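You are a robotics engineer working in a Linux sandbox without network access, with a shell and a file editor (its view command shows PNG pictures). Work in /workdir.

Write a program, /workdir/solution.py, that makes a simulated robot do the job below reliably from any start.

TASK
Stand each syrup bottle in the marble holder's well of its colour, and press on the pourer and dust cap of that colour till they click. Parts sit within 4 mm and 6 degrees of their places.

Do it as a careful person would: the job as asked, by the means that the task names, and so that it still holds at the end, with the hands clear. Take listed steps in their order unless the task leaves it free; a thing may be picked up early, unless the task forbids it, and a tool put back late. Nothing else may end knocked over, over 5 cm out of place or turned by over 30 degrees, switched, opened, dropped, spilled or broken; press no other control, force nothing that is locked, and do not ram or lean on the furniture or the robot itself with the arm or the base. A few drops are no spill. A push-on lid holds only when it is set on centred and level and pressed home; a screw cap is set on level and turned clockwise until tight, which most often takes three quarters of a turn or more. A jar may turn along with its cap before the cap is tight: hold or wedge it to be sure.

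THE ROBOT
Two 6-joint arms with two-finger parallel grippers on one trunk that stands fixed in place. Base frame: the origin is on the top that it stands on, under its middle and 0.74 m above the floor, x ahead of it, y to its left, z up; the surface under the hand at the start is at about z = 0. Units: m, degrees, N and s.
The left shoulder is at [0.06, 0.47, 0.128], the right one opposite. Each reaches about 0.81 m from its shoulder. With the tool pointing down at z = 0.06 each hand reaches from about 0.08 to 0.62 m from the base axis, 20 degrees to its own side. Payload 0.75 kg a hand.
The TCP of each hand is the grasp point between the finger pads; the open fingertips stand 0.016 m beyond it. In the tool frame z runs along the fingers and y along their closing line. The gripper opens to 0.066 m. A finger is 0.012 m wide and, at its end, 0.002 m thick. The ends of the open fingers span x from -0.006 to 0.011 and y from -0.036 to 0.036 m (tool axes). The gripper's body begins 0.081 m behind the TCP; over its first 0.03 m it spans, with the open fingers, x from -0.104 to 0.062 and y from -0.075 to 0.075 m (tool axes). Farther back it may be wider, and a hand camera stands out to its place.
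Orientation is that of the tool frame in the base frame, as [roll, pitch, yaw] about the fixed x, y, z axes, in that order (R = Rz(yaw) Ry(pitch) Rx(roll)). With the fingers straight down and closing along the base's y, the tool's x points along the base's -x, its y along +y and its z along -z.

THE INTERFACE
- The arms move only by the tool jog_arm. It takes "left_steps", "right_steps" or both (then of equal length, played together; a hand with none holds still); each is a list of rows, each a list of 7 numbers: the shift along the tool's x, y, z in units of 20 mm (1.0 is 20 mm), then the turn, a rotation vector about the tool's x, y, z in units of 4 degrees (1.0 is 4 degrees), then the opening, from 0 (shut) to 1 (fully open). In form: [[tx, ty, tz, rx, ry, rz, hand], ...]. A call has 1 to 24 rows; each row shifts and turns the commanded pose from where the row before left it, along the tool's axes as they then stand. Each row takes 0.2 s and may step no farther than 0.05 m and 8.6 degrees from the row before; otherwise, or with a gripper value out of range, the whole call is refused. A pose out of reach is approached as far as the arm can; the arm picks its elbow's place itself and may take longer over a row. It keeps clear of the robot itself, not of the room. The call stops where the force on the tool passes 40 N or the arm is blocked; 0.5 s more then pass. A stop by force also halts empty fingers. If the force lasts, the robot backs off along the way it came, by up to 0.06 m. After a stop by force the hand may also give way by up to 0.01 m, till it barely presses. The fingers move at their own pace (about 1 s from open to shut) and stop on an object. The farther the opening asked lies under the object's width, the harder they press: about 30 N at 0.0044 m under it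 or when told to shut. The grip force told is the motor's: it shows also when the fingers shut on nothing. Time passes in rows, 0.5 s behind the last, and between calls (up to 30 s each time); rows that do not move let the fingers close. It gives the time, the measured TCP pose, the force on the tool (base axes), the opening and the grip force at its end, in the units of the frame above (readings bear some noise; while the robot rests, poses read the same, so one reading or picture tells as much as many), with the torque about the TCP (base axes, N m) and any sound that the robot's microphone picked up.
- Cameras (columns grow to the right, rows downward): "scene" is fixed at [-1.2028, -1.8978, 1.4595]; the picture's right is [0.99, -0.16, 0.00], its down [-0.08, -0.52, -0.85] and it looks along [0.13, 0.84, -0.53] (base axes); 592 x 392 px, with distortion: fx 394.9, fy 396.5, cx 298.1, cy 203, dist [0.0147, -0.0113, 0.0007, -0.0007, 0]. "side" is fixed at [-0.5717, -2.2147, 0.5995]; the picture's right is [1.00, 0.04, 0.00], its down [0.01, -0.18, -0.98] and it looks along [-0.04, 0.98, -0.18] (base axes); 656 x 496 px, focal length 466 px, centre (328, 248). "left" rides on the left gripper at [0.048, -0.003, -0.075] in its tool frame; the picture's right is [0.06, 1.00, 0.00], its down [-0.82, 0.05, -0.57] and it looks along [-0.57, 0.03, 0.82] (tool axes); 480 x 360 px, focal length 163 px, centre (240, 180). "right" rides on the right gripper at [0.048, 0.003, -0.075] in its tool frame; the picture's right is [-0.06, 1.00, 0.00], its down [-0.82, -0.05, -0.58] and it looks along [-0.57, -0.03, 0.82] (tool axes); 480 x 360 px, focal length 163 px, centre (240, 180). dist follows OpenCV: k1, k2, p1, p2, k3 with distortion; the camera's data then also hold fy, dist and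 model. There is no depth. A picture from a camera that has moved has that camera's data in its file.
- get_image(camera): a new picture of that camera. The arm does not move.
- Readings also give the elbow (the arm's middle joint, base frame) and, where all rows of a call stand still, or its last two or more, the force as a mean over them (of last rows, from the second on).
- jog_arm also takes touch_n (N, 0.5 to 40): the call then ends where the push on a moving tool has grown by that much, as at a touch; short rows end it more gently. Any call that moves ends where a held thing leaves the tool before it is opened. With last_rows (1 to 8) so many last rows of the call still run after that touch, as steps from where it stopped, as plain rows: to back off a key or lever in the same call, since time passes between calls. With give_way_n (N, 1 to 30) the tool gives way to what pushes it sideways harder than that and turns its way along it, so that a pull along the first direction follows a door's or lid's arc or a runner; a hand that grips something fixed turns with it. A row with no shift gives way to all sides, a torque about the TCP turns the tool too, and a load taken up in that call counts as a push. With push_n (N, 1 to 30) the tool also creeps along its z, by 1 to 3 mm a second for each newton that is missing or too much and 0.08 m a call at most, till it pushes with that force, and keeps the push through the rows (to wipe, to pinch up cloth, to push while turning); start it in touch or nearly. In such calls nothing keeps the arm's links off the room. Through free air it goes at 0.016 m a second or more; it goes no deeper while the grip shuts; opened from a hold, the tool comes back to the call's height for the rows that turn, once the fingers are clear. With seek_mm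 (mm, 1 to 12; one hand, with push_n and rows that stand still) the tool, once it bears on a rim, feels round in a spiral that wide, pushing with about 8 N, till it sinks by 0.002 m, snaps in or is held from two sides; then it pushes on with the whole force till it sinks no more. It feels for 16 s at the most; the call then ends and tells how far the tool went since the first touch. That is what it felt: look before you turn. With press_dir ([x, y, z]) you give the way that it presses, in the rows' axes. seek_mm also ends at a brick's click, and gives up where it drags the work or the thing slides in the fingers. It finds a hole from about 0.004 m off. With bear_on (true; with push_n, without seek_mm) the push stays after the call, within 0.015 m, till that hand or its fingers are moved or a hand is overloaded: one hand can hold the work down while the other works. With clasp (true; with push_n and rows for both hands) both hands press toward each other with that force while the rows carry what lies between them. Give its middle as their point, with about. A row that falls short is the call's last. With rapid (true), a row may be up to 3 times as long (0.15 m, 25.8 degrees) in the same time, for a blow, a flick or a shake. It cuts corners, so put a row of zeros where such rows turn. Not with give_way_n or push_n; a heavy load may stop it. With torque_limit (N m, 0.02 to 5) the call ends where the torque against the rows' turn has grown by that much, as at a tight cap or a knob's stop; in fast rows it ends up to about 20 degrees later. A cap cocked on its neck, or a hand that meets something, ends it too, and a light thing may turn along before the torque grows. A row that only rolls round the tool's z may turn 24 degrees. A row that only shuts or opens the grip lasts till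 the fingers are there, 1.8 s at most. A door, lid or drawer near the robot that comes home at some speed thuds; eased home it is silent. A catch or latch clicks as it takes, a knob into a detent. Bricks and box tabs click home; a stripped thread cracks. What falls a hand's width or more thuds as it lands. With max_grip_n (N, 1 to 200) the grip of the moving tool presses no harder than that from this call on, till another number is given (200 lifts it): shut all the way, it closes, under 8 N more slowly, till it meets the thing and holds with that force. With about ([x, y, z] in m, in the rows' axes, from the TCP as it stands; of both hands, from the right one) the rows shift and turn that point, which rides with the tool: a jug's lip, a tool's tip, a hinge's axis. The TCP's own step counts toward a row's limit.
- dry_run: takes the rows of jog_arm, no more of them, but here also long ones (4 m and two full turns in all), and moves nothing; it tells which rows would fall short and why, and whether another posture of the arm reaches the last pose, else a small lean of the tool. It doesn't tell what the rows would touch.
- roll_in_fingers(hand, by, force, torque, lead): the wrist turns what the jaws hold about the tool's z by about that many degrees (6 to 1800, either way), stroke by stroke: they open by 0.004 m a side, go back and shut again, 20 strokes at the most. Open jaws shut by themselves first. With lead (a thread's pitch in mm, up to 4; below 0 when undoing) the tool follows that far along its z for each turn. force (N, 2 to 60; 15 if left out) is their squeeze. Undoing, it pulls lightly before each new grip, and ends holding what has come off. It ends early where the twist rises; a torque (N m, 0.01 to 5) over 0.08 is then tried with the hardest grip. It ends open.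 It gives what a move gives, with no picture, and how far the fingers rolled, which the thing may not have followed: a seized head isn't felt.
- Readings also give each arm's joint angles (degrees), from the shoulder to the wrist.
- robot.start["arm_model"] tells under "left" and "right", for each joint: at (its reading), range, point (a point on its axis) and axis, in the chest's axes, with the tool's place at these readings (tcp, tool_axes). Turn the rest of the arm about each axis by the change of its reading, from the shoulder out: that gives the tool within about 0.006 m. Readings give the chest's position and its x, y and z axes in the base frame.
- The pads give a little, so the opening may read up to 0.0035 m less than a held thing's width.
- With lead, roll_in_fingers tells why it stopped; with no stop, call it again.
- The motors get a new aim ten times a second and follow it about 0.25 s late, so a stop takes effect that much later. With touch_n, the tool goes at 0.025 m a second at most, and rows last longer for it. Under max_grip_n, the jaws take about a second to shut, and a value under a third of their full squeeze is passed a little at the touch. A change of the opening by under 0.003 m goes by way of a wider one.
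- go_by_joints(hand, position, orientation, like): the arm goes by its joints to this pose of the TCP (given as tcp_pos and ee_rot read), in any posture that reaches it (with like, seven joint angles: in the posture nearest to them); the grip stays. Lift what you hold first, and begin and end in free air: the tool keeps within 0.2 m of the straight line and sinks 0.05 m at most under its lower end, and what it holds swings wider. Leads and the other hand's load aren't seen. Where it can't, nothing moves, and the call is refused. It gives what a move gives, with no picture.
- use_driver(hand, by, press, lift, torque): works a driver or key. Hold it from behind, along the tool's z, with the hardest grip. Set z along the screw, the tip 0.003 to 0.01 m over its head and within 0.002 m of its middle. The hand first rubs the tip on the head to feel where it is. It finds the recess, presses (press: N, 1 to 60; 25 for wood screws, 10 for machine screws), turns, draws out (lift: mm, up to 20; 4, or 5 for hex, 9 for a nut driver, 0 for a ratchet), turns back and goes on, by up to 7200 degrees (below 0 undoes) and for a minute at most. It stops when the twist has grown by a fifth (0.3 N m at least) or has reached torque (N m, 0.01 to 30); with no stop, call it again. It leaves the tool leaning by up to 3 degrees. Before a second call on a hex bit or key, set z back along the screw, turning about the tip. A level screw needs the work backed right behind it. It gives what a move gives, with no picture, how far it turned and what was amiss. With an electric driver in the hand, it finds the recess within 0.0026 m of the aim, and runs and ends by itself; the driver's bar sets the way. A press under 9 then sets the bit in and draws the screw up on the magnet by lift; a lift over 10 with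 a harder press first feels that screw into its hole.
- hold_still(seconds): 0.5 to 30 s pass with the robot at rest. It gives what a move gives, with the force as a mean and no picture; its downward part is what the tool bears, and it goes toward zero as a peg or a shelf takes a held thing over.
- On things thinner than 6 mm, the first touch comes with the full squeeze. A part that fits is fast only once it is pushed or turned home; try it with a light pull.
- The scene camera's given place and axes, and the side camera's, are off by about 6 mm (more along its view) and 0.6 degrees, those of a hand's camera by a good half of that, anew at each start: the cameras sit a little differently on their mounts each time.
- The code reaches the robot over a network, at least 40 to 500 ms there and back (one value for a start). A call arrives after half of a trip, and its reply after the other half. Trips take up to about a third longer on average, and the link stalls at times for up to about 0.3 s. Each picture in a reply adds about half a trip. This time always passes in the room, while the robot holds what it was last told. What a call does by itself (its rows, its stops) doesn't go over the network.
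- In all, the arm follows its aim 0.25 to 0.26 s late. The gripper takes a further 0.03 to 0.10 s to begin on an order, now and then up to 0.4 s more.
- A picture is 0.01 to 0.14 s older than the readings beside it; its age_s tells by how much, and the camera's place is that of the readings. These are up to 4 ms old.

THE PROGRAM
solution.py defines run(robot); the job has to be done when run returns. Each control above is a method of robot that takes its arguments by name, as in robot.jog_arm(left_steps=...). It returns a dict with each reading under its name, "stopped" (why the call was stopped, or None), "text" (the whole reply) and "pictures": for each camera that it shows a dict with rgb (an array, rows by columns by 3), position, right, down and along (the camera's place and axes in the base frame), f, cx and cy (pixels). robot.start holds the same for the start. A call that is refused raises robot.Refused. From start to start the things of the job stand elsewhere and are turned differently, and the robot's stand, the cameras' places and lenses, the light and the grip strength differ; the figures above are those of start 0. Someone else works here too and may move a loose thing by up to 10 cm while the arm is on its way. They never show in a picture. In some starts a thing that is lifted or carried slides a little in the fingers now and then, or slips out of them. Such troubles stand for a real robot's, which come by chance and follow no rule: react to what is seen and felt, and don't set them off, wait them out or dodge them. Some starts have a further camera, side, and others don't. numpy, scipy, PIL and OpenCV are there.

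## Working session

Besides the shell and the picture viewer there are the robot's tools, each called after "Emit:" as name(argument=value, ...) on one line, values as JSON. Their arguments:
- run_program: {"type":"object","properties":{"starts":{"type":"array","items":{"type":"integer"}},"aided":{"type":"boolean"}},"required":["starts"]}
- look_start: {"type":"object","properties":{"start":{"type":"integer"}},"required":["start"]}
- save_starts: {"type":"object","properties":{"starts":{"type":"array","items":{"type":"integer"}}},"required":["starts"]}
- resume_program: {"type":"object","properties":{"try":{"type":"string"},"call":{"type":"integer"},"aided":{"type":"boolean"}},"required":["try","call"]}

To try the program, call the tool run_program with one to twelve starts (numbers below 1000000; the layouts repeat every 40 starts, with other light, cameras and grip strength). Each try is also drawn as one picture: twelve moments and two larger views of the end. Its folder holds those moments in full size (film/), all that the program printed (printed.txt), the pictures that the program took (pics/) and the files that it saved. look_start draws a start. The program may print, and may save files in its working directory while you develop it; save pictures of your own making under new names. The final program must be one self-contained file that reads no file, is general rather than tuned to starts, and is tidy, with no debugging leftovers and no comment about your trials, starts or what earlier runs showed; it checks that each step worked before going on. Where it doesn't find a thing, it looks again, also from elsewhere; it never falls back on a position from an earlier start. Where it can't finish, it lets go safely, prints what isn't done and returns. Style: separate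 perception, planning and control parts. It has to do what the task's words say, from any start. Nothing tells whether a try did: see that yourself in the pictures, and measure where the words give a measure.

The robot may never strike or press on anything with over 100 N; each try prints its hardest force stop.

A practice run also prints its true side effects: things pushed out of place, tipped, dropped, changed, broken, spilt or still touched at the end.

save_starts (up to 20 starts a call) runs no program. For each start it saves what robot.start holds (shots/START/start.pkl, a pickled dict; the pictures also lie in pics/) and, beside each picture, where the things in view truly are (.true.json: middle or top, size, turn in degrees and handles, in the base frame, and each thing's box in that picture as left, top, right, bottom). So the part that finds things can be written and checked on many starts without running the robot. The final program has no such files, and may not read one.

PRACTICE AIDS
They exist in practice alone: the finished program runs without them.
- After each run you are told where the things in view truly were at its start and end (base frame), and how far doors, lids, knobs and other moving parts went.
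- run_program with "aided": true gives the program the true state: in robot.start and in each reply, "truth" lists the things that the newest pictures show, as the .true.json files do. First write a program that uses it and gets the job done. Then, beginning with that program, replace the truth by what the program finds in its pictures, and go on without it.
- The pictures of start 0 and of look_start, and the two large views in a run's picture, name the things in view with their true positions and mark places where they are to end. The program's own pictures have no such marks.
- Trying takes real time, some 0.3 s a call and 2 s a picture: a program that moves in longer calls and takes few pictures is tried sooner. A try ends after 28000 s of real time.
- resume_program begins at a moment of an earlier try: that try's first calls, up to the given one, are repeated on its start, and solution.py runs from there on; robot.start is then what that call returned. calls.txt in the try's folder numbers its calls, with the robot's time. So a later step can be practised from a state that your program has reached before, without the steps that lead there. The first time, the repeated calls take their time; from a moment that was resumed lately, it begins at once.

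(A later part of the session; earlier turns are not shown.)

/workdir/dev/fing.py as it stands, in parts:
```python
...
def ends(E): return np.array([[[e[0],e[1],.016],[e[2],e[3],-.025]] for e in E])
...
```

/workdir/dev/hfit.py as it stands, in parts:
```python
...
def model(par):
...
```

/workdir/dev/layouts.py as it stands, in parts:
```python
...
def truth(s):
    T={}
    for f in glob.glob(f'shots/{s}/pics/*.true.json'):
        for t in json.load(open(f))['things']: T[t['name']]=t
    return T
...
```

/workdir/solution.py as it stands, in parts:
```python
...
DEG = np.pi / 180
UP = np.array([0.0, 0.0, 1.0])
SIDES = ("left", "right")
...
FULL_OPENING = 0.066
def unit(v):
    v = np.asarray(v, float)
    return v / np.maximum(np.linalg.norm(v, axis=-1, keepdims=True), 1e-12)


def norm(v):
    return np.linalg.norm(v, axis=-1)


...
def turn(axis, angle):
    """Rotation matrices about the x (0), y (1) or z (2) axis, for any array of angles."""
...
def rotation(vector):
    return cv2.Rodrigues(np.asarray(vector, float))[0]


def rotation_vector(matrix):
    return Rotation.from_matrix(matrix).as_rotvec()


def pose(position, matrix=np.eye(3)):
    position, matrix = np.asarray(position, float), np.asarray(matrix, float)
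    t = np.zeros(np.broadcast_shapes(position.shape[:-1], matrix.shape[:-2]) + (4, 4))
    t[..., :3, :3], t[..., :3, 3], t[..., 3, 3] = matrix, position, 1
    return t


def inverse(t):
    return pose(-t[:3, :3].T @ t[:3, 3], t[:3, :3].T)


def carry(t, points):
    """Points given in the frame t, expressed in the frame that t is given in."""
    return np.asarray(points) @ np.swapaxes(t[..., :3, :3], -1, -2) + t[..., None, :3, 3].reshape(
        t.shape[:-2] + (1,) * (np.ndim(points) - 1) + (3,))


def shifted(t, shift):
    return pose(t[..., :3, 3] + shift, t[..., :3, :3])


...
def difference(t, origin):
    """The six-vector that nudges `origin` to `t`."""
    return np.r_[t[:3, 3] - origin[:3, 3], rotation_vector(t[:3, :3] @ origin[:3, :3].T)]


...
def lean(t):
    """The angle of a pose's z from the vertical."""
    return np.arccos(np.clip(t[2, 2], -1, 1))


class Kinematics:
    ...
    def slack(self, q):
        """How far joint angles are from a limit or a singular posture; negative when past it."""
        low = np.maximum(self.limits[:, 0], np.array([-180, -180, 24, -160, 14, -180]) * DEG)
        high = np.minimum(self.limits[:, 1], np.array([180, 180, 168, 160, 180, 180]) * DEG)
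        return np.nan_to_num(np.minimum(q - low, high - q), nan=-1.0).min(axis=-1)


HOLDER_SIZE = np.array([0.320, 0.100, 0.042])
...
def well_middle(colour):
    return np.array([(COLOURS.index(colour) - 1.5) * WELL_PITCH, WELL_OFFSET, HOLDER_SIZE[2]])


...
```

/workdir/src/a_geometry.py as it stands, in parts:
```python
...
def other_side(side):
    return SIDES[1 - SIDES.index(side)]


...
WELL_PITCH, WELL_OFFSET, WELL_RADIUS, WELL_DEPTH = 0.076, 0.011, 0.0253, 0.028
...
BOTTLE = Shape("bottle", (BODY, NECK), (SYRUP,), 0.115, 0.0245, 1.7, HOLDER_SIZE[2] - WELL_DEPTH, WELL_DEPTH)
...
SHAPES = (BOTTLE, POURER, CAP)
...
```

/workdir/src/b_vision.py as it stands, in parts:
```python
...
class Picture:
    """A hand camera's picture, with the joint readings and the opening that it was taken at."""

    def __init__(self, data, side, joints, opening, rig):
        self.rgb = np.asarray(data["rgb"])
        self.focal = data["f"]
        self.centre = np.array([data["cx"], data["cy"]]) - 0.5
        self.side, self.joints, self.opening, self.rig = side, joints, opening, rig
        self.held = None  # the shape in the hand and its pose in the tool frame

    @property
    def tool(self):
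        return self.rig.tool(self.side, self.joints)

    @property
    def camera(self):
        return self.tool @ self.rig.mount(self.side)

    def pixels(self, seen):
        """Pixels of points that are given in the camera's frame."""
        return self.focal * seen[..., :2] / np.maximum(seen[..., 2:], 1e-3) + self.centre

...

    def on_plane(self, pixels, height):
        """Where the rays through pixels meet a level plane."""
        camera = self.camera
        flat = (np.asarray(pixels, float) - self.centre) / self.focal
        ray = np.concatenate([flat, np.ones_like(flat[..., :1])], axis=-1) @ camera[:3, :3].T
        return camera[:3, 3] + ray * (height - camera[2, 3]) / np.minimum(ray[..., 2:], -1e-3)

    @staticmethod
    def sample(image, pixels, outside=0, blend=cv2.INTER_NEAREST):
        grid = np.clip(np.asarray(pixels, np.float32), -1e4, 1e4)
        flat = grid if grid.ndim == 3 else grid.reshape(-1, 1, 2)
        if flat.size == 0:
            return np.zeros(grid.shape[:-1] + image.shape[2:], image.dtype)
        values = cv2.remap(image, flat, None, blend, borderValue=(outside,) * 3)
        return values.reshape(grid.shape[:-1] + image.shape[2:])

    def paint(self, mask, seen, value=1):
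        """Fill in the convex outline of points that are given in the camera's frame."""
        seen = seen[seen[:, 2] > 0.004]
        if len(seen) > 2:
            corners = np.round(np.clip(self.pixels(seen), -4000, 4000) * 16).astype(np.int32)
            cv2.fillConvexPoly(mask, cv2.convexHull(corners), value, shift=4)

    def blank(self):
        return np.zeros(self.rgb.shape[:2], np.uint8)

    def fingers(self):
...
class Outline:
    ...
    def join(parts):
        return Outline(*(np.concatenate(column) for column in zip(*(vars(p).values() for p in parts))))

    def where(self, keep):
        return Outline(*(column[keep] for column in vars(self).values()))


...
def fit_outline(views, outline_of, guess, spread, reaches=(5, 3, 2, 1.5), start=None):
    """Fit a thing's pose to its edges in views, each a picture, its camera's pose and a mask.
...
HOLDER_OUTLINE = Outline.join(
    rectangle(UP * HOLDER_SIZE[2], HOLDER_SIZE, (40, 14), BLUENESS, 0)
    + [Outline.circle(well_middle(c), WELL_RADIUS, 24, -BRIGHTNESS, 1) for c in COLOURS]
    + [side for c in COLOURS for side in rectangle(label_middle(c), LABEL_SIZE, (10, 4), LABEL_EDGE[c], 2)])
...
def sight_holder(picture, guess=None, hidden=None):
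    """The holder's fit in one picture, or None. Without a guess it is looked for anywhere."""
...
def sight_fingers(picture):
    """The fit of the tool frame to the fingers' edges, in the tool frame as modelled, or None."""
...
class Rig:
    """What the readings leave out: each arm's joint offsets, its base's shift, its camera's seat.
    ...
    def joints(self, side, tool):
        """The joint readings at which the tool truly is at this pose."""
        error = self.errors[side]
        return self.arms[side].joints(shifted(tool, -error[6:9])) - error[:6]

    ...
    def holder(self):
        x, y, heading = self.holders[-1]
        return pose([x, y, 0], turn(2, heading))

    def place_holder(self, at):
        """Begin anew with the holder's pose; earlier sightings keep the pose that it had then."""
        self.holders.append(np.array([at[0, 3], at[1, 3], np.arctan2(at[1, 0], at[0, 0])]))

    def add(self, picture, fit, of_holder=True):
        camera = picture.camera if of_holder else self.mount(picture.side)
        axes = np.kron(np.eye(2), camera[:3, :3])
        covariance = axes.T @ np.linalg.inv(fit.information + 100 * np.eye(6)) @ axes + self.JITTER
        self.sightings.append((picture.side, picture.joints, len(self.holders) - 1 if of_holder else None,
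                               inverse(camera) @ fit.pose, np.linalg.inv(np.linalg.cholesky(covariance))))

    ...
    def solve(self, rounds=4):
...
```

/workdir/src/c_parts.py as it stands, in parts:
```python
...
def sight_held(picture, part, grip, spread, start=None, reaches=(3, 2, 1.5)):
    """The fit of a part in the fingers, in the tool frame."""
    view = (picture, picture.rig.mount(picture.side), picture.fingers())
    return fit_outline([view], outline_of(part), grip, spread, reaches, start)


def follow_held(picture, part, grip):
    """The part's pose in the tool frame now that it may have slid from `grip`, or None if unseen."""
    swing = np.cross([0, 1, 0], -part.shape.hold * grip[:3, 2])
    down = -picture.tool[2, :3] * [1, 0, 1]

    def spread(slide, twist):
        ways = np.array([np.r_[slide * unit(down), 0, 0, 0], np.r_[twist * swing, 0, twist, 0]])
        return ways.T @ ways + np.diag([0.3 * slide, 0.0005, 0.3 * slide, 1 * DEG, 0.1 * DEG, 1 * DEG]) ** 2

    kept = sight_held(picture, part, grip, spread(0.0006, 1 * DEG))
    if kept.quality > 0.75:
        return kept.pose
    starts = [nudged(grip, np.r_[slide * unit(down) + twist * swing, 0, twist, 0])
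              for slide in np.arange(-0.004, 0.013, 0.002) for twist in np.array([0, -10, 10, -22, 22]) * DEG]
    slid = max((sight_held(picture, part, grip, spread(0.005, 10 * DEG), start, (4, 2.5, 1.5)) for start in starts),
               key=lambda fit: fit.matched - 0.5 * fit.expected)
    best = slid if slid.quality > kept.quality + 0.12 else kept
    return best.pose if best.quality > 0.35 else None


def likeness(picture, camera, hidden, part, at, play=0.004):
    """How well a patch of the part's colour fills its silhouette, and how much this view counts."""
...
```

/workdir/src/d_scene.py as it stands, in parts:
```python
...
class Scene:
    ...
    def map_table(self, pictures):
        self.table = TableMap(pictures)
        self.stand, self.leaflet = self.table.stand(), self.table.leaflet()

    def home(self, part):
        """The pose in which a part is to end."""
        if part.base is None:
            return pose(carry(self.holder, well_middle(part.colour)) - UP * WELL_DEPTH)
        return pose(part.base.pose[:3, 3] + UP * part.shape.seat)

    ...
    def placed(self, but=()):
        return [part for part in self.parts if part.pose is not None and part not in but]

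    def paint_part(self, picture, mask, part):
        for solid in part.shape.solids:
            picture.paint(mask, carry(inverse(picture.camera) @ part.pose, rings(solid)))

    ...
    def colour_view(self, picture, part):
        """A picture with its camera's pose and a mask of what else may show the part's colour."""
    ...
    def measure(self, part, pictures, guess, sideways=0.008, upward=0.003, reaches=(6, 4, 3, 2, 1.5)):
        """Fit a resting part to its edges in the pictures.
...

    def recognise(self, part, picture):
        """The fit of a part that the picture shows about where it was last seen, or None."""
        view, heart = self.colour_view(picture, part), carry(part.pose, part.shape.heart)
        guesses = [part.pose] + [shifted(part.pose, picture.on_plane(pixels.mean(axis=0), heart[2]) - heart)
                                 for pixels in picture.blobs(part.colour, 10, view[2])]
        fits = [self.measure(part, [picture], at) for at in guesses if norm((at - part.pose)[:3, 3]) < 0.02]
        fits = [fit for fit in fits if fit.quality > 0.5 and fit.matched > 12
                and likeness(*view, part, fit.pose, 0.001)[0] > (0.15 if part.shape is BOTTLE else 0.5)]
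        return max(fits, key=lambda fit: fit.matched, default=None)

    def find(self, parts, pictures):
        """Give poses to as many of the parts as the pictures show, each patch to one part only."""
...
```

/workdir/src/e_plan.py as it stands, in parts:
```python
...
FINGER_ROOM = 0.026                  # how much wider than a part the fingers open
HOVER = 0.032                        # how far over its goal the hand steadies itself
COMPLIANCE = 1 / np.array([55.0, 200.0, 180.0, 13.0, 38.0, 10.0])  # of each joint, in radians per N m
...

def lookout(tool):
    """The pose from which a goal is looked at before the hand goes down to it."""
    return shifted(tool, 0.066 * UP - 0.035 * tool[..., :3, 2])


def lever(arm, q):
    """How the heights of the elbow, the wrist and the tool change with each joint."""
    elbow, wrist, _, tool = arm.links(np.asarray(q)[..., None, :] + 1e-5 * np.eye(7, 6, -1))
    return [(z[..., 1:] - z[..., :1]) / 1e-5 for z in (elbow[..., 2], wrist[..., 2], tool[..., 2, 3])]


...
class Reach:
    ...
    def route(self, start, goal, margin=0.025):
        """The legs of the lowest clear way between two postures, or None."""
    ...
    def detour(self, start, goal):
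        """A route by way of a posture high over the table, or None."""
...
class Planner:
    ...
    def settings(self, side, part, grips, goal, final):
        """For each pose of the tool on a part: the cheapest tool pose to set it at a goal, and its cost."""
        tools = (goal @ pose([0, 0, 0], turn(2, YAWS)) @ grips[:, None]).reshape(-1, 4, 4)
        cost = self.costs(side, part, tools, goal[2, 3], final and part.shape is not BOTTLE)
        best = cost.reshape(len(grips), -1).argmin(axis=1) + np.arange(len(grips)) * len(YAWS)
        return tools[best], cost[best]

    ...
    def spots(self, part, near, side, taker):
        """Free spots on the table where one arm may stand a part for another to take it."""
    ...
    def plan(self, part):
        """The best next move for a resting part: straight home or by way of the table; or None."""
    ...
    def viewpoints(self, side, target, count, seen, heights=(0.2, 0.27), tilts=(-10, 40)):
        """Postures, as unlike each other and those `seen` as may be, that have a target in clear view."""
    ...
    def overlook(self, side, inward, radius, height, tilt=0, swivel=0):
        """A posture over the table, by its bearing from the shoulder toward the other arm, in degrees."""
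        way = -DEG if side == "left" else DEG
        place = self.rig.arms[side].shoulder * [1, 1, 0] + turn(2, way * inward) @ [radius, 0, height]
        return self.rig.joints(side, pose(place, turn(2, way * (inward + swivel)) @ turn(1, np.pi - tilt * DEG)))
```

```bash
cd /workdir && cat > src/f_control.py <<'E'


# ======================================================================================
# CONTROL: bringing a soft arm with friction in its joints to where it is wanted
# ======================================================================================

FRICTION = np.array([0.28, 0.6, 0.64, 0.25, 0.23, 0.46]) * DEG  # how far each joint trails its aim
ARM_WEIGHTS = (5.7, 5.7, 1.0)                                   # newtons at the elbow, the wrist and the tool


class Mishap(Exception):
    """A step did not go as planned."""


class Arm:
    """One arm. `q` holds its joint readings and `aim` the joint angles that it was last told."""

    def __init__(self, robot, rig, side):
        self.robot, self.rig, self.side, self.model = robot, rig, side, rig.arms[side]
        self.part = self.grip = None     # the part in the fingers and its pose in the tool frame
        self.opening = FULL_OPENING      # as asked for
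        self.way = np.zeros(6)           # which way each joint last turned
        self.trim = np.zeros(6)          # what the model of sag and friction leaves out just here
        self.sounds = []
        self.read(robot.start)
        self.aim = None

    def read(self, reply):
        attitude = Rotation.from_euler("xyz", reply[f"{self.side}_ee_rot"], degrees=True).as_matrix()
        self.q = self.model.joints(pose(reply[f"{self.side}_tcp_pos"], attitude))
        self.width = reply[f"{self.side}_grip_width"]
        if reply.get("heard"):
            self.sounds.append(str(reply["heard"]))

    @property
    def tool(self):
        return self.rig.tool(self.side, self.q)

    @property
    def held(self):
        return self.part and (self.part.shape, self.grip)

    def look(self):
        picture = self.rig.picture(self.side, self.robot.get_image(camera=self.side)["pictures"][self.side], self.width)
        picture.held = self.held
        return picture

    def aims(self, q, force=0.0):
        """What to tell the joints so that they come to q while the tool bears down with a force."""
        elbow, wrist, tool = lever(self.model, q)
        load = self.part.shape.weight if self.part else 0.0
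        torque = ARM_WEIGHTS[0] * elbow + ARM_WEIGHTS[1] * wrist + (ARM_WEIGHTS[2] + load - force) * tool
        return q + COMPLIANCE * torque + self.way * FRICTION + self.trim

    def take_up(self):
        """Tell the arm to stay where it is, so that its aim is known again."""
        self.way, self.trim = np.zeros(6), np.zeros(6)
        self.aim = self.aims(self.q)
        tool = self.model.tool(self.aim)
        self.read(self.robot.go_by_joints(
            hand=self.side, position=tool[:3, 3].tolist(),
            orientation=Rotation.from_matrix(tool[:3, :3]).as_euler("xyz", degrees=True).tolist()))

    def send(self, aims):
        """Play one row for each aim."""
        tools = self.model.tool(np.vstack([self.aim, aims]))
        steps = [inverse(a) @ b for a, b in zip(tools, tools[1:])]
        rows = [[*(step[:3, 3] / 0.02).tolist(), *(rotation_vector(step[:3, :3]) / (4 * DEG)).tolist(),
                 self.opening / FULL_OPENING] for step in steps]
        for first in range(0, len(rows), 24):
            reply = self.robot.jog_arm(**{f"{self.side}_steps": rows[first:first + 24]})
            self.read(reply)
            if reply["stopped"]:
                self.aim = None
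                raise Mishap(f"the {self.side} arm was stopped: {reply['stopped']}")
        self.aim = aims[-1]

    def paced(self, aims, stride):
        """Evenly spaced aims along a path from the present aim, eased at both ends."""
        aims = np.vstack([self.aim, aims])
        if len(aims) < 9:
            aims = np.vstack([np.linspace(a, b, 9)[:-1] for a, b in zip(aims, aims[1:])] + [aims[-1]])
        tools = self.model.tool(aims)
        steps = np.array([difference(b, a) for a, b in zip(tools, tools[1:])])
        effort = np.max([norm(steps[:, :3]) / stride, norm(steps[:, 3:]) / (7 * DEG),
                         abs(np.diff(aims, axis=0)).max(axis=1) / (6 * DEG)], axis=0)
        effort = np.r_[0, np.cumsum(effort + 1e-9)]
        pace = np.r_[0.5, np.ones(max(0, int(np.ceil(effort[-1] - 1)))), 0.5]
        marks = np.cumsum(pace) / pace.sum() * effort[-1]
        return np.array([np.interp(marks, effort, joint) for joint in aims.T]).T

    def follow(self, leg):
        """Go along a path of joint readings through free air."""
        if self.aim is None:
            self.take_up()
        turned = leg[-1] - leg[max(0, len(leg) - 4)]
        self.way, self.trim = np.clip(turned / (0.2 * DEG), -1, 1), np.zeros(6)
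        self.send(self.paced(self.aims(leg[1:]), 0.02 if self.part else 0.035))
        if abs(self.q - leg[-1]).max() > 4 * DEG:
            self.aim = None
            raise Mishap(f"the {self.side} arm fell short")

    def glide(self, tool, force=0.0, stride=0.008):
        """Go on to a nearby pose, keeping the trim."""
        if self.aim is None:
            self.take_up()
        goal = self.rig.joints(self.side, tool)
        if self.model.slack(goal) < -8 * DEG:
            raise Mishap(f"the {self.side} arm cannot reach that far")
        if not force:
            turned = self.rig.joints(self.side, shifted(tool, 0.03 * UP * np.sign(tool[2, 3] - self.tool[2, 3]))) - goal
            self.way = np.where(abs(turned) > 0.1 * DEG, np.sign(turned), self.way)
        here = pose(np.r_[tool[:2, 3], self.tool[2, 3]], tool[:3, :3])
        path = self.rig.joints(self.side, shifted(here, np.outer([0.25, 0.5, 0.75, 1], (tool - here)[:3, 3])))
        aims = self.paced(self.aims(path, force), stride)
        self.send(np.vstack([aims, aims[-1]]))

    def settle(self, tool, tolerance=0.0005):
        """Come to rest at a pose from above, each joint turning the way that it will turn farther down.

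        Friction then holds every joint back by the same amount each time, which the trim makes up for.
        """
        goal = self.rig.joints(self.side, tool)
        onward = self.rig.joints(self.side, shifted(tool, -0.025 * UP)) - goal
        if not self.model.slack(goal) > -8 * DEG or np.isnan(onward).any():
            raise Mishap(f"the {self.side} arm cannot reach that far")
        self.way = np.where(abs(onward) > 0.1 * DEG, np.sign(onward), 1.0)
        back = -self.way * np.maximum(abs(onward), 2 * FRICTION + 0.5 * DEG)
        for _ in range(5):
            aim = self.aims(goal)
            self.send(np.vstack([self.paced([aim + back], 0.02), aim + np.outer([1, 0.6, 0.3, 0.1, 0, 0], back)]))
            miss = difference(self.tool, tool)
            if norm(miss[:2]) < tolerance and abs(miss[2]) < 0.0015 and norm(miss[3:]) < 0.5 * DEG:
                return
            self.trim = self.trim + np.clip(goal - self.q, -2 * DEG, 2 * DEG)
        if norm(miss[:3]) > 0.004:
            raise Mishap(f"the {self.side} arm does not come to its place")

    def lower(self, tool, force):
        """Go straight down toward a pose without pressing much harder than a force. Gives the height left."""
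        give = force * (COMPLIANCE * lever(self.model, self.q)[2] ** 2).sum()
        while True:
            left = self.tool[2, 3] - tool[2, 3]
            self.glide(shifted(tool, UP * max(0.0, left - give)), stride=0.004)
            if left < give or self.tool[2, 3] - tool[2, 3] > left - 0.3 * give:
                return self.tool[2, 3] - tool[2, 3]

    def bear(self, tool, force):
        """Bear straight down, over a pose, on whatever stops the tool. Gives the height left."""
        goal = self.rig.joints(self.side, shifted(tool, UP * (self.tool[2, 3] - tool[2, 3])))
        aims = self.paced([self.aims(goal, force)], 0.006)
        self.send(np.vstack([aims, aims[-1]]))
        return self.tool[2, 3] - tool[2, 3]

    def set_fingers(self, opening):
        if self.aim is None:
            self.take_up()
        self.opening = float(np.clip(opening, 0, FULL_OPENING))
        self.send([self.aim])

    def let_go(self, opening):
        """Take the load off the fingers, then open them."""
        if self.aim is not None:
            self.part, self.way = None, np.zeros(6)
            self.send(self.paced([self.aims(self.q)], 0.01))
        self.part = None
        self.set_fingers(opening)

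    def rise(self, height):
        """Go straight up."""
        tool = self.tool
        while height > 0.01 and self.model.slack(self.rig.joints(self.side, shifted(tool, height * UP))) < -2 * DEG:
            height -= 0.01
        self.glide(shifted(tool, height * UP), stride=0.012)
E
cat > src/g_job.py <<'E'


# ======================================================================================
# THE JOB
# ======================================================================================

# Postures that together show the whole table: see Planner.overlook.
SURVEY = ((5, 0.36, 0.28), (-30, 0.22, 0.28, -5), (40, 0.22, 0.28, -5), (105, 0.2, 0.28, -5),
          (70, 0.38, 0.28, 0, 20), (52, 0.47, 0.26, 10, -25), (28, 0.40, 0.28, 5, 10))
ATTEMPTS = 8  # for each part


class Job:
    def __init__(self, robot):
        self.rig, self.scene = Rig(robot.start), Scene()
        self.arms = {side: Arm(robot, self.rig, side) for side in SIDES}
        self.planner = Planner(self.scene, self.rig)
        self.attempts = {part: 0 for part in self.scene.parts}

    # ---- getting about ----

    def travel(self, arm, goal):
        """Take an arm to a posture by a clear route, with the other arm at rest."""
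        self.rest(self.arms[other_side(arm.side)])
        self.steer(arm, goal)

    def rest(self, arm):
        if abs(arm.q - self.planner.rest[arm.side]).max() > 5 * DEG:
            self.steer(arm, self.planner.rest[arm.side])

    def steer(self, arm, goal):
        reach = self.planner.reach(arm.side, arm.width, arm.held)
        legs = reach.route(arm.q, goal) or reach.detour(arm.q, goal)
        if legs is None:
            raise Mishap(f"the {arm.side} arm has no clear way")
        for leg in legs:
            arm.follow(leg)

    # ---- finding things ----

    def tour(self, arm, postures):
        """Pictures from those of the postures that the arm has a clear way to."""
        pictures = []
        for posture in postures:
            try:
                self.travel(arm, posture)
            except Mishap as mishap:
                print(f"A view is left out: {mishap}.")
            else:
                pictures.append(arm.look())
        return pictures

    def first_look(self):
        """Pictures of the whole table, taken from high enough to need no route."""
        pictures = []
        for arm in self.arms.values():
            arm.follow(np.linspace(arm.q, self.planner.rest[arm.side], 9))
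        for arm in self.arms.values():
            for view in SURVEY:
                arm.follow(np.linspace(arm.q, self.planner.overlook(arm.side, *view), 9))
                pictures.append(arm.look())
            arm.follow(np.linspace(arm.q, self.planner.rest[arm.side], 9))
        return pictures

    def learn_holder(self, pictures):
        for picture in pictures:
            fit = sight_holder(picture)
            if fit:
                if not self.rig.holders:
                    self.rig.place_holder(fit.pose)
                self.rig.add(picture, fit)
        if not self.rig.holders:
            raise Mishap("the holder is not to be seen")
        self.rig.solve()
        self.scene.holder = self.rig.holder

    def get_bearings(self):
        """Calibrate both arms on their fingers and on the holder, and find everything."""
        pictures = self.first_look()
        for side in SIDES:
            fingers = Picture.brightest([picture for picture in pictures if picture.side == side])
            fit = sight_fingers(fingers)
            if fit:
                self.rig.add(fingers, fit, of_holder=False)
        self.rig.solve()
        self.learn_holder(pictures)
        self.scene.map_table(pictures)
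        for arm in self.arms.values():
            seen = [picture.joints for picture in pictures if picture.side == arm.side]
            more = self.tour(arm, self.planner.viewpoints(arm.side, carry(self.scene.holder, UP * HOLDER_SIZE[2]), 6, seen[-3:]))
            self.learn_holder(more)
            pictures += more
        self.scene.map_table(pictures)
        self.scene.find(self.scene.parts, pictures)

    def look_round(self):
        """Look over the whole table again and find what is missing or has moved."""
        pictures = []
        for arm in self.arms.values():
            arm.set_fingers(FULL_OPENING)
            pictures += self.tour(arm, [self.planner.overlook(arm.side, *view) for view in SURVEY])
        self.scene.map_table(pictures)
        self.scene.find([part for part in self.scene.parts
                         if not part.done and not self.scene.confirms(part, pictures)], pictures)

    # ---- taking a part ----

    def approach(self, arm, part, grasp):
        """Bring the open fingers round a part, looking at it on the way down."""
        def realign(fit):
            if fit is None or fit.quality < 0.45:
                part.pose = None
                raise Mishap(f"the {part} is not where it was")
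            hold = UP * part.shape.hold
            shift = carry(fit.pose, hold) - carry(part.pose, hold)
            part.pose = fit.pose
            return shifted(grasp, shift)

        arm.set_fingers(part.shape.width + FINGER_ROOM)
        self.travel(arm, self.rig.joints(arm.side, lookout(grasp)))
        pictures = [arm.look()]
        grasp = realign(self.scene.recognise(part, pictures[0]))
        for _ in range(3):
            arm.settle(shifted(grasp, HOVER * UP), 0.0008)
            pictures.insert(0, arm.look())
            grasp = realign(self.scene.measure(part, [pictures[0], pictures[-1]], part.pose, 0.004, 0.002))
            if norm((arm.tool - grasp)[:2, 3]) < 0.0012:
                break
        if arm.lower(grasp, 6.0) > 0.004:
            raise Mishap(f"the fingers do not get down to the {part}")

    def take(self, arm, part, grasp):
        self.approach(arm, part, grasp)
        arm.set_fingers(0)
        if abs(arm.width - part.shape.width) > 0.003:
            raise Mishap(f"the fingers did not shut on the {part} as they should")
        grip = inverse(arm.tool) @ part.pose
        grip = shifted(grip, -carry(grip, UP * part.shape.hold) * [0, 1, 0])
        arm.grip = sight_gripped(arm.look(), part, grip)
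        arm.part, part.pose = part, None
        arm.rise(0.025)
        self.watch(arm)

    def watch(self, arm):
        """A new picture, in which the part in the fingers is checked."""
        picture = arm.look()
        grip = follow_held(picture, arm.part, arm.grip) if arm.width > arm.part.shape.width - 0.015 else None
        if grip is None:
            raise Mishap(f"the {arm.part} has left the fingers")
        arm.grip = grip
        picture.held = arm.held
        return picture

    # ---- putting it in its place ----

    def sight_home(self, part, pictures):
        """Where the pictures, newest first, show a part's place to be."""
        if part.base is None:
            fit = self.scene.measure_holder(pictures)
            if fit.quality < 0.5:
                raise Mishap("the holder is not where it was")
            return shifted(fit.pose, fit.pose[:3, :3] @ (well_middle(part.colour) - UP * WELL_DEPTH))
        fit = self.scene.measure(part.base, pictures, part.base.pose, 0.003, 0.0015, (4, 3, 2, 1.5))
        if fit.quality < 0.4:
            raise Mishap(f"the {part.base} is not where it was")
        return pose(carry(fit.pose, UP * part.base.shape.height) + UP * (part.shape.seat - part.base.shape.height))

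    def line_up(self, arm, tool, goal, hover, final, offset=np.zeros(3)):
        """Steady the held part over its place, correcting by new pictures. Gives the tool's pose down there."""
        pictures = [self.watch(arm)]
        for _ in range(5):
            if final:
                goal = self.sight_home(arm.part, pictures[:1] + pictures[1:][-1:])
            tool = aligned(tool, arm.grip, shifted(goal, offset))
            foot = carry(arm.tool, arm.grip[:3, 3])
            if len(pictures) > 1 and norm((foot - goal[:3, 3] - offset)[:2]) < (0.0007 if final else 0.003):
                break
            arm.settle(shifted(tool, hover * UP))
            pictures.insert(0, self.watch(arm))
        return tool, goal

    def carry_to(self, arm, goal, final):
        """Bring the held part to the lookout over a goal. Gives the tool's pose for setting it there."""
        tools, costs = self.planner.settings(arm.side, arm.part, inverse(arm.grip)[None], goal, final)
        if not np.isfinite(costs[0]):
            raise Mishap(f"the {arm.part} cannot be set there as it is held")
        self.travel(arm, self.rig.joints(arm.side, lookout(tools[0])))
        return tools[0]

    def release(self, arm):
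        part = arm.part
        part.pose = arm.tool @ arm.grip
        arm.let_go(part.shape.width + FINGER_ROOM)
        arm.rise(0.06)

    def set_down(self, arm, goal):
        """Stand the held part on the table."""
        part = arm.part
        tool, goal = self.line_up(arm, self.carry_to(arm, goal, False), goal, 0.015, False)
        arm.lower(shifted(tool, -0.006 * UP), 3.0)
        self.release(arm)
        part.pose = pose(part.pose[:3, 3] * [1, 1, 0])

    def insert(self, arm, tool):
        """Push the held part home. Gives False if it does not get past the rim."""
        shape = arm.part.shape
        arm.sounds.clear()
        left = arm.lower(tool, 4.0)
        if left > shape.travel - 0.004:
            left = arm.bear(tool, 6.0)
        if left > shape.travel - 0.004:
            return False
        for force in (4, 8, 12) if shape is BOTTLE else (6, 10, 14, 18, 22, 26):
            if "snap" in "".join(arm.sounds) or left < -0.004:
                break
            left = arm.bear(tool, force)
            if shape is BOTTLE and left < 0.004:
                break
        if left > 0.006 or shape is not BOTTLE and "snap" not in "".join(arm.sounds):
            arm.bear(tool, 0.0)
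            return False
        return True

    def put_home(self, arm):
        part = arm.part
        tool = self.carry_to(arm, self.scene.home(part), True)
        ahead, aside = unit(tool[:3, 0] * [1, 1, 0]), unit(tool[:3, 1] * [1, 1, 0])
        for offset in (0 * ahead, 0 * ahead, 0.002 * ahead, -0.002 * ahead, 0.002 * aside, -0.002 * aside):
            tool, goal = self.line_up(arm, tool, None, part.shape.travel + 0.012, True, offset)
            if self.insert(arm, tool):
                break
            print(f"The {part} did not go in; lining it up again.")
            arm.rise(0.07)
        else:
            raise Mishap(f"the {part} does not go in")
        self.release(arm)
        part.pose = self.scene.home(part)
        fit = self.scene.recognise(part, arm.look())
        part.done = True

    # ---- the whole ----

    def recover(self, arm):
        """Get the hand free and clear after a mishap."""
        if arm.part and arm.width > arm.part.shape.width - 0.004:
            arm.rise(0.04)
            for spot in self.planner.spots(arm.part, arm.tool[:3, 3], arm.side, arm.side):
                try:
                    return self.set_down(arm, spot)
                except Mishap as mishap:
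                    print(f"Not set down: {mishap}.")
        arm.let_go(max(arm.width, 0.04))
        arm.rise(0.06)

    def next_move(self):
        """The easiest move among the parts whose turn it is, with its part; or None."""
        for shape in SHAPES:
            due = [part for part in self.scene.parts if part.shape is shape and not part.done
                   and (part.base is None or part.base.done) and self.attempts[part] < ATTEMPTS]
            if any(part.pose is None for part in due):
                self.look_round()
            moves = [(self.planner.plan(part), part) for part in due if part.pose is not None]
            if any(move for move, _ in moves):
                return min(((move, part) for move, part in moves if move), key=lambda m: m[0].cost)
        return None

    def work(self):
        while step := self.next_move():
            move, part = step
            arm = self.arms[move.side]
            self.attempts[part] += 1
            try:
                self.take(arm, part, move.grasp)
                if move.final:
                    self.put_home(arm)
                else:
                    self.set_down(arm, move.goal)
            except Mishap as mishap:
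                print(f"Trying again: {mishap}.")
                self.recover(arm)

    def finish(self):
        for arm in self.arms.values():
            self.rest(arm)
        left = [str(part) for part in self.scene.parts if not part.done]
        print("Not done: " + ", ".join(left) + "." if left else "All parts are in their places.")


def run(robot):
    job = Job(robot)
    try:
        job.get_bearings()
        job.work()
    except (Mishap, robot.Refused) as trouble:
        print(f"Giving up: {trouble}.")
    job.finish()
E
python - <<'E'
p='/workdir/src/b_vision.py';s=open(p).read()
s=s.replace('''    @property
    def tool(self):
        return self.rig.tool(self.side, self.joints)
''','''    @staticmethod
    def brightest(pictures):
        """A blend of one camera's pictures in which only what rides with the camera stays dark."""
        first = pictures[0]
        rgb = np.percentile([picture.rgb for picture in pictures], 85, axis=0).astype(np.uint8)
        data = {"rgb": rgb, "f": first.focal, "cx": first.centre[0] + 0.5, "cy": first.centre[1] + 0.5}
        return Picture(data, first.side, first.joints, first.opening, first.rig)

    @property
    def tool(self):
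        return self.rig.tool(self.side, self.joints)
''')
open(p,'w').write(s)
p='/workdir/src/c_parts.py';s=open(p).read()
s=s.replace('''def follow_held(''','''def sight_gripped(picture, part, grip):
    """The pose in the tool frame of a part that the fingers have shut on but not lifted."""
    up = picture.tool[2, :3]
    ahead = np.cross(up, [0, 1, 0])
    ways = [np.r_[0.0015 * ahead, 0, 0, 0], np.r_[0.0004 * up, 0, 0, 0], [0, 0.0005, 0, 0, 0, 0]]
    for axis in np.eye(3):
        ways.append(1 * DEG * np.r_[np.cross(axis, -part.shape.hold * grip[:3, 2]), axis])
    fit = sight_held(picture, part, grip, np.transpose(ways) @ ways, reaches=(4, 3, 2, 1.5))
    return fit.pose if fit.quality > 0.4 else grip


def follow_held(''')
open(p,'w').write(s)
p='/workdir/src/d_scene.py';s=open(p).read()
s=s.replace('''    def recognise(''','''    def measure_holder(self, pictures):
        views = []
        for picture in pictures:
            mask = picture.hand()
            for part in self.placed():
                if part.pose[2, 3] + part.shape.height > HOLDER_SIZE[2] + 0.005:
                    self.paint_part(picture, mask, part)
            views.append((picture, picture.camera, mask))
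        return fit_outline(views, lambda eye: HOLDER_OUTLINE, self.holder, [0.004] * 3 + [0.7 * DEG] * 3, (4, 3, 2, 1.5))

    def confirms(self, part, pictures):
        """Whether the pictures leave no doubt that a part is where it was last seen."""
        if part.pose is None:
            return False
        scores, weights = np.array([likeness(*self.colour_view(p, part), part, part.pose) for p in pictures]).T
        return weights @ (scores - 0.35) >= 0

    def recognise(''')
open(p,'w').write(s)
p='/workdir/src/e_plan.py';s=open(p).read()
s=s.replace('''def lookout(tool):''','''def aligned(tool, grip, goal):
    """The pose nearest to `tool` at which a part, held at `grip`, has its foot and axis at a goal's."""
    axis = tool[:3, :3] @ grip[:3, 2]
    swing = np.cross(axis, goal[:3, 2])
    matrix = rotation(unit(swing) * np.arctan2(norm(swing), axis @ goal[:3, 2])) @ tool[:3, :3]
    return pose(goal[:3, 3] - matrix @ grip[:3, 3], matrix)


def lookout(tool):''')
open(p,'w').write(s)
E
cat > dev/trace.py <<'E'


# ---------------- dev tracing (not part of the final program) ----------------
import pickle,time,traceback,copy
NAME=dict(red='blood orange',yellow='lemon',green='mint',purple='blackcurrant')
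def tname(p):return NAME[p.colour]+' syrup bottle' if p.shape is BOTTLE else str(p)
class Trace:
    log=[];snaps=[];truth={};job=None;calls=0;notes=[];t=0;verbose=False;cpu=0
def note(*a):
    s='%d %.0fs '%(Trace.calls,Trace.t)+' '.join(str(x) for x in a);Trace.notes.append(s)
    if Trace.verbose:print(s)
def mm(v,d=1):return '('+','.join('%.*f'%(d,x*1000) for x in np.ravel(v))+')'
def dg(v,d=1):return '('+','.join('%.*f'%(d,x/DEG) for x in np.ravel(v))+')'
class Tap:
    def __init__(s,robot):
        s.r=robot;s.start=robot.start;s.Refused=robot.Refused;s.keep('start',{},robot.start)
    def keep(s,name,kw,r):
        d=dict(r)
        if d.get('pictures'):d['pictures']={k:dict(v,rgb=cv2.imencode('.png',v['rgb'])[1].tobytes()) for k,v in d['pictures'].items() if k in SIDES}
        Trace.log.append((name,kw,d));Trace.t=r.get('t',Trace.t)
        for t in r.get('truth',[]):
            o=Trace.truth.get(t['name']);j=Trace.job
            if o and j and norm(np.array(o['centre'])-t['centre'])>.006 and not any(a.part and tname(a.part)==t['name'] for a in j.arms.values()):
                note('TRUTH moved',t['name'],o['centre'],t['centre'],t['tilt'])
            Trace.truth[t['name']]=t
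        if r.get('heard'):note('heard',r['heard'])
        if r.get('stopped'):note('STOPPED',r['stopped'])
    def __getattr__(s,name):
        def call(**kw):
            try:r=getattr(s.r,name)(**kw)
            except s.Refused as e:
                Trace.log.append((name,kw,{'refused':str(e)}));note('REFUSED',name,e);raise
            Trace.calls+=1;s.keep(name,kw,r);return r
        return call
def off():
    h=Trace.truth.get('marble bottle holder');j=Trace.job
    return np.r_[j.rig.holder[:2,3]-h['centre'][:2],0] if h and j.rig.holders else np.zeros(3)
def err(part,at):
    t=Trace.truth.get(tname(part))
    return '' if t is None or at is None else 'e'+mm(carry(at,UP*part.shape.height/2)-off()-t['centre'],0)
def rel(part):
    a=Trace.truth.get(tname(part))
    if not a:return ''
    if part.base is None:
        h=Trace.truth['marble bottle holder'];b=carry(pose(np.r_[h['centre'][:2],0],turn(2,h['yaw']*DEG)),well_middle(part.colour)-UP*WELL_DEPTH)
    else:b=np.array(Trace.truth[tname(part.base)]['centre'])+UP*(part.shape.seat-part.base.shape.height/2)
    return 'TRUE'+mm(np.array(a['centre'])-UP*part.shape.height/2-b,0)+' tilt %s'%a['tilt']
def spy(owner,name,after=None,before=None):
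    f=getattr(owner,name) if owner else globals()[name]
    def g(*a,**k):
        b=before(*a,**k) if before else None
        r=f(*a,**k)
        if after:after(r,b,*a,**k)
        return r
    setattr(owner,name,g) if owner else globals().__setitem__(name,g)
def fq(f):return 'None' if f is None else 'q%.2f/%d'%(f.quality,f.expected)
def gs(part,g):return 'hold'+mm(carry(g,UP*part.shape.hold))+' ax'+dg([np.arctan2(g[0,2],-g[2,2]),np.arcsin(g[1,2])])
_print=print
def print(*a,**k):
    if not Trace.verbose:Trace.notes.append('%d %.0fs PRINT '%(Trace.calls,Trace.t)+' '.join(map(str,a)))
    _print(*a,**k)
spy(Job,'get_bearings',lambda r,b,j:note('bearings',len(j.rig.sightings),'off',mm(off()),*['%s%s:%s%s'%(p.colour[0],p.shape.name[0],'NONE' if p.pose is None else err(p,p.pose),'L' if p.pose is not None and lean(p.pose)>.5 else '') for p in j.scene.parts]))
spy(Job,'look_round',lambda r,b,j:note('round',*['%s%s:%s%s'%(p.colour[0],p.shape.name[0],'NONE' if p.pose is None else err(p,p.pose),'L' if p.pose is not None and lean(p.pose)>.5 else '') for p in j.scene.parts if not p.done]))
spy(Job,'take',before=lambda j,arm,part,g:note('== take',part,arm.side,'at',mm(g[:3,3],0),'slope %.0f'%(np.arccos(-g[2,2])/DEG)))
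spy(Job,'carry_to',lambda r,b,j,arm,goal,final:note('carried','final' if final else 'relay',mm(r[:3,3],0),'slope %.0f'%(np.arccos(-r[2,2])/DEG),'q',dg(j.rig.joints(arm.side,r),0)))
spy(Scene,'recognise',lambda r,b,s,part,p:note(' recognise',part,fq(r),err(part,r and r.pose)))
spy(Scene,'measure',lambda r,b,s,part,P,guess,*a,**k:(len(a)>1) and note(' measure',part,len(P),fq(r),'d'+mm((r.pose-guess)[:3,3]),err(part,r.pose)))
spy(Scene,'measure_holder',lambda r,b,s,P:note(' holder',len(P),fq(r),'d'+mm((r.pose-s.holder)[:3,3]),dg(difference(r.pose,s.holder)[3:])))
spy(None,'sight_gripped',lambda r,b,p,part,g:note(' gripped',gs(part,g),'->',gs(part,r),'w %.1f'%(p.opening*1000),err(part,p.tool@r)))
spy(None,'follow_held',lambda r,b,p,part,g:note(' held',r is not None and gs(part,r),fq(r is not None and sight_held(p,part,r,[1e-5]*6,reaches=(1.5,)) or None),'w %.1f'%(p.opening*1000),err(part,None if r is None else p.tool@r)))
spy(Arm,'settle',lambda r,b,a,t,*x:note(' settled in',Trace.calls-b,mm((a.tool-t)[:3,3])),lambda *a:Trace.calls)
spy(Arm,'lower',lambda r,b,a,t,f:note(' lowered in',Trace.calls-b,mm((a.tool-t)[:3,3]),rel(a.part) if a.part else ''),lambda *a:Trace.calls)
spy(Arm,'bear',lambda r,b,a,t,f:note(' bear',f,mm((a.tool-t)[:3,3]),rel(a.part) if a.part else ''))
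spy(Job,'insert',before=lambda j,a,t:note(' over',rel(a.part)))
spy(Job,'release',lambda r,b,j,a:note(' released',rel(b)),lambda j,a:a.part)
spy(Job,'__init__',lambda r,b,j,robot:setattr(Trace,'job',j))
_run=run
def run(robot):
    t0=time.process_time()
    try:_run(Tap(robot))
    except Exception:_print(traceback.format_exc()[-700:]);Trace.notes.append(traceback.format_exc())
    finally:
        pickle.dump(Trace.log,open('log.pkl','wb'));open('notes.txt','w').write('\n'.join(Trace.notes)+'\n')
        _print('calls',Trace.calls,'t %.0f cpu %.0f'%(Trace.t,time.process_time()-t0))
E
cat > dev/mk.sh <<'E'
#!/bin/bash
cd /workdir; cat src/*.py > solution.py; [ "$1" = final ] || cat dev/trace.py >> solution.py; python -c "import solution"; rm -rf __pycache__
E
chmod +x dev/mk.sh; dev/mk.sh; mv dev/trace.py dev/tracing.py; sed -i 's/trace.py/tracing.py/' dev/mk.sh
```

```text
(no output)
```

Emit:
run_program(starts=[0,5], aided=true)

```text
start 0: the program ran to its end; ended at 220 s after 115 calls; force stops 0; side effects: none; picture: runs/013_start0/film.png
truly, at the start (base frame, m): marble bottle holder middle [0.299, 0.029, 0.021], turned -91.0 degrees; blood orange syrup bottle middle [0.426, 0.234, 0.063], turned -146.0 degrees; lemon syrup bottle middle [0.413, 0.145, 0.063], turned 68.0 degrees; mint syrup bottle middle [0.426, 0.404, 0.063], turned 124.0 degrees; blackcurrant syrup bottle middle [0.248, 0.28, 0.063], turned 36.0 degrees; red pourer middle [0.183, -0.377, 0.031], turned 19.0 degrees; red dust cap middle [0.288, -0.294, 0.04], turned 90.0 degrees; yellow pourer middle [0.285, -0.465, 0.031], turned 133.0 degrees; yellow dust cap middle [0.343, -0.327, 0.04], turned 35.0 degrees; green pourer middle [0.148, 0.029, 0.031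], turned -144.0 degrees; green dust cap middle [0.332, -0.243, 0.04], turned -87.0 degrees; purple pourer middle [0.202, 0.036, 0.031], turned 22.0 degrees; purple dust cap middle [0.323, -0.187, 0.04], turned 11.0 degrees; pourer stand middle [0.318, -0.265, 0.013], turned -90.0 degrees; syrup leaflet middle [0.592, 0.041, 0.133], turned -89.0 degrees
truly, at the end (base frame, m): marble bottle holder middle [0.299, 0.029, 0.021], turned -91.0 degrees; blood orange syrup bottle middle [0.313, 0.144, 0.077], turned -157.0 degrees; lemon syrup bottle middle [0.406, 0.15, 0.063], turned 61.0 degrees; mint syrup bottle middle [0.426, 0.404, 0.063], turned 124.0 degrees; blackcurrant syrup bottle middle [0.248, 0.28, 0.063], turned 36.0 degrees; red pourer middle [0.183, -0.377, 0.031], turned 19.0 degrees; red dust cap middle [0.288, -0.294, 0.04], turned 90.0 degrees; yellow pourer middle [0.285, -0.465, 0.031], turned 133.0 degrees; yellow dust cap middle [0.343, -0.327, 0.04], turned 35.0 degrees; green pourer middle [0.148, 0.029, 0.031], turned -144.0 degrees; green dust cap middle [0.332, -0.243, 0.04], turned -87.0 degrees; purple pourer middle [0.202, 0.036, 0.031], turned 22.0 degrees; purple dust cap middle [0.323, -0.187, 0.04], turned 11.0 degrees; pourer stand middle [0.318, -0.265, 0.013], turned -90.0 degrees
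Trying again: the yellow bottle has left the fingers.
Giving up: the left arm was stopped: stopped in row 1 (left hand): the held thing left the tool; the commanded pose is now the measured one.
Not done: red pourer, red dust cap, yellow bottle, yellow pourer, yellow dust cap, green bottle, green pourer, green dust cap, purple bottle, purple pourer, purple dust cap.
calls 115 t 220 cpu 25

start 5: the program ran to its end; ended at 927 s after 559 calls; force stops 0; side effects: none; picture: runs/013_start5/film.png
truly, at the start (base frame, m): marble bottle holder middle [0.265, 0.036, 0.021], turned -78.0 degrees; blood orange syrup bottle middle [0.346, 0.298, 0.063], turned -136.0 degrees; lemon syrup bottle middle [0.571, 0.365, 0.063], turned -36.0 degrees; mint syrup bottle middle [0.276, 0.468, 0.063], turned 179.0 degrees; blackcurrant syrup bottle middle [0.186, 0.341, 0.063], turned 168.0 degrees; red pourer middle [0.385, 0.053, 0.031], turned -60.0 degrees; red dust cap middle [0.284, -0.278, 0.04], turned -166.0 degrees; yellow pourer middle [0.443, -0.233, 0.031], turned -149.0 degrees; yellow dust cap middle [0.321, -0.244, 0.04], turned -36.0 degrees; green pourer middle [0.386, -0.068, 0.031], turned -132.0 degrees; green dust cap middle [0.359, -0.334, 0.04], turned 86.0 degrees; purple pourer middle [0.214, -0.239, 0.031], turned 61.0 degrees; purple dust cap middle [0.304, -0.336, 0.04], turned -107.0 degrees; pourer stand middle [0.318, -0.265, 0.013], turned -90.0 degrees; syrup leaflet middle [0.575, 0.026, 0.133], turned -98.0 degrees
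truly, at the end (base frame, m): marble bottle holder middle [0.265, 0.036, 0.021], turned -78.0 degrees; blood orange syrup bottle middle [0.252, 0.151, 0.077], turned -171.0 degrees; lemon syrup bottle middle [0.267, 0.075, 0.077], turned -84.0 degrees; mint syrup bottle middle [0.283, 0.0, 0.077], turned 119.0 degrees; blackcurrant syrup bottle middle [0.299, -0.072, 0.077], turned 86.0 degrees; red pourer middle [0.252, 0.151, 0.154], turned -95.0 degrees; yellow pourer middle [0.267, 0.075, 0.154], turned -113.0 degrees; yellow dust cap middle [0.267, 0.075, 0.177], turned 10.0 degrees; green pourer middle [0.283, 0.0, 0.154], turned 153.0 degrees; green dust cap middle [0.283, 0.0, 0.177], turned 126.0 degrees; purple pourer middle [0.299, -0.072, 0.154], turned 87.0 degrees; pourer stand middle [0.318, -0.265, 0.013], turned -90.0 degrees
Trying again: the fingers did not shut on the red dust cap as they should.
Trying again: the red dust cap is not where it was.
All parts are in their places.
calls 559 t 927 cpu 53
```

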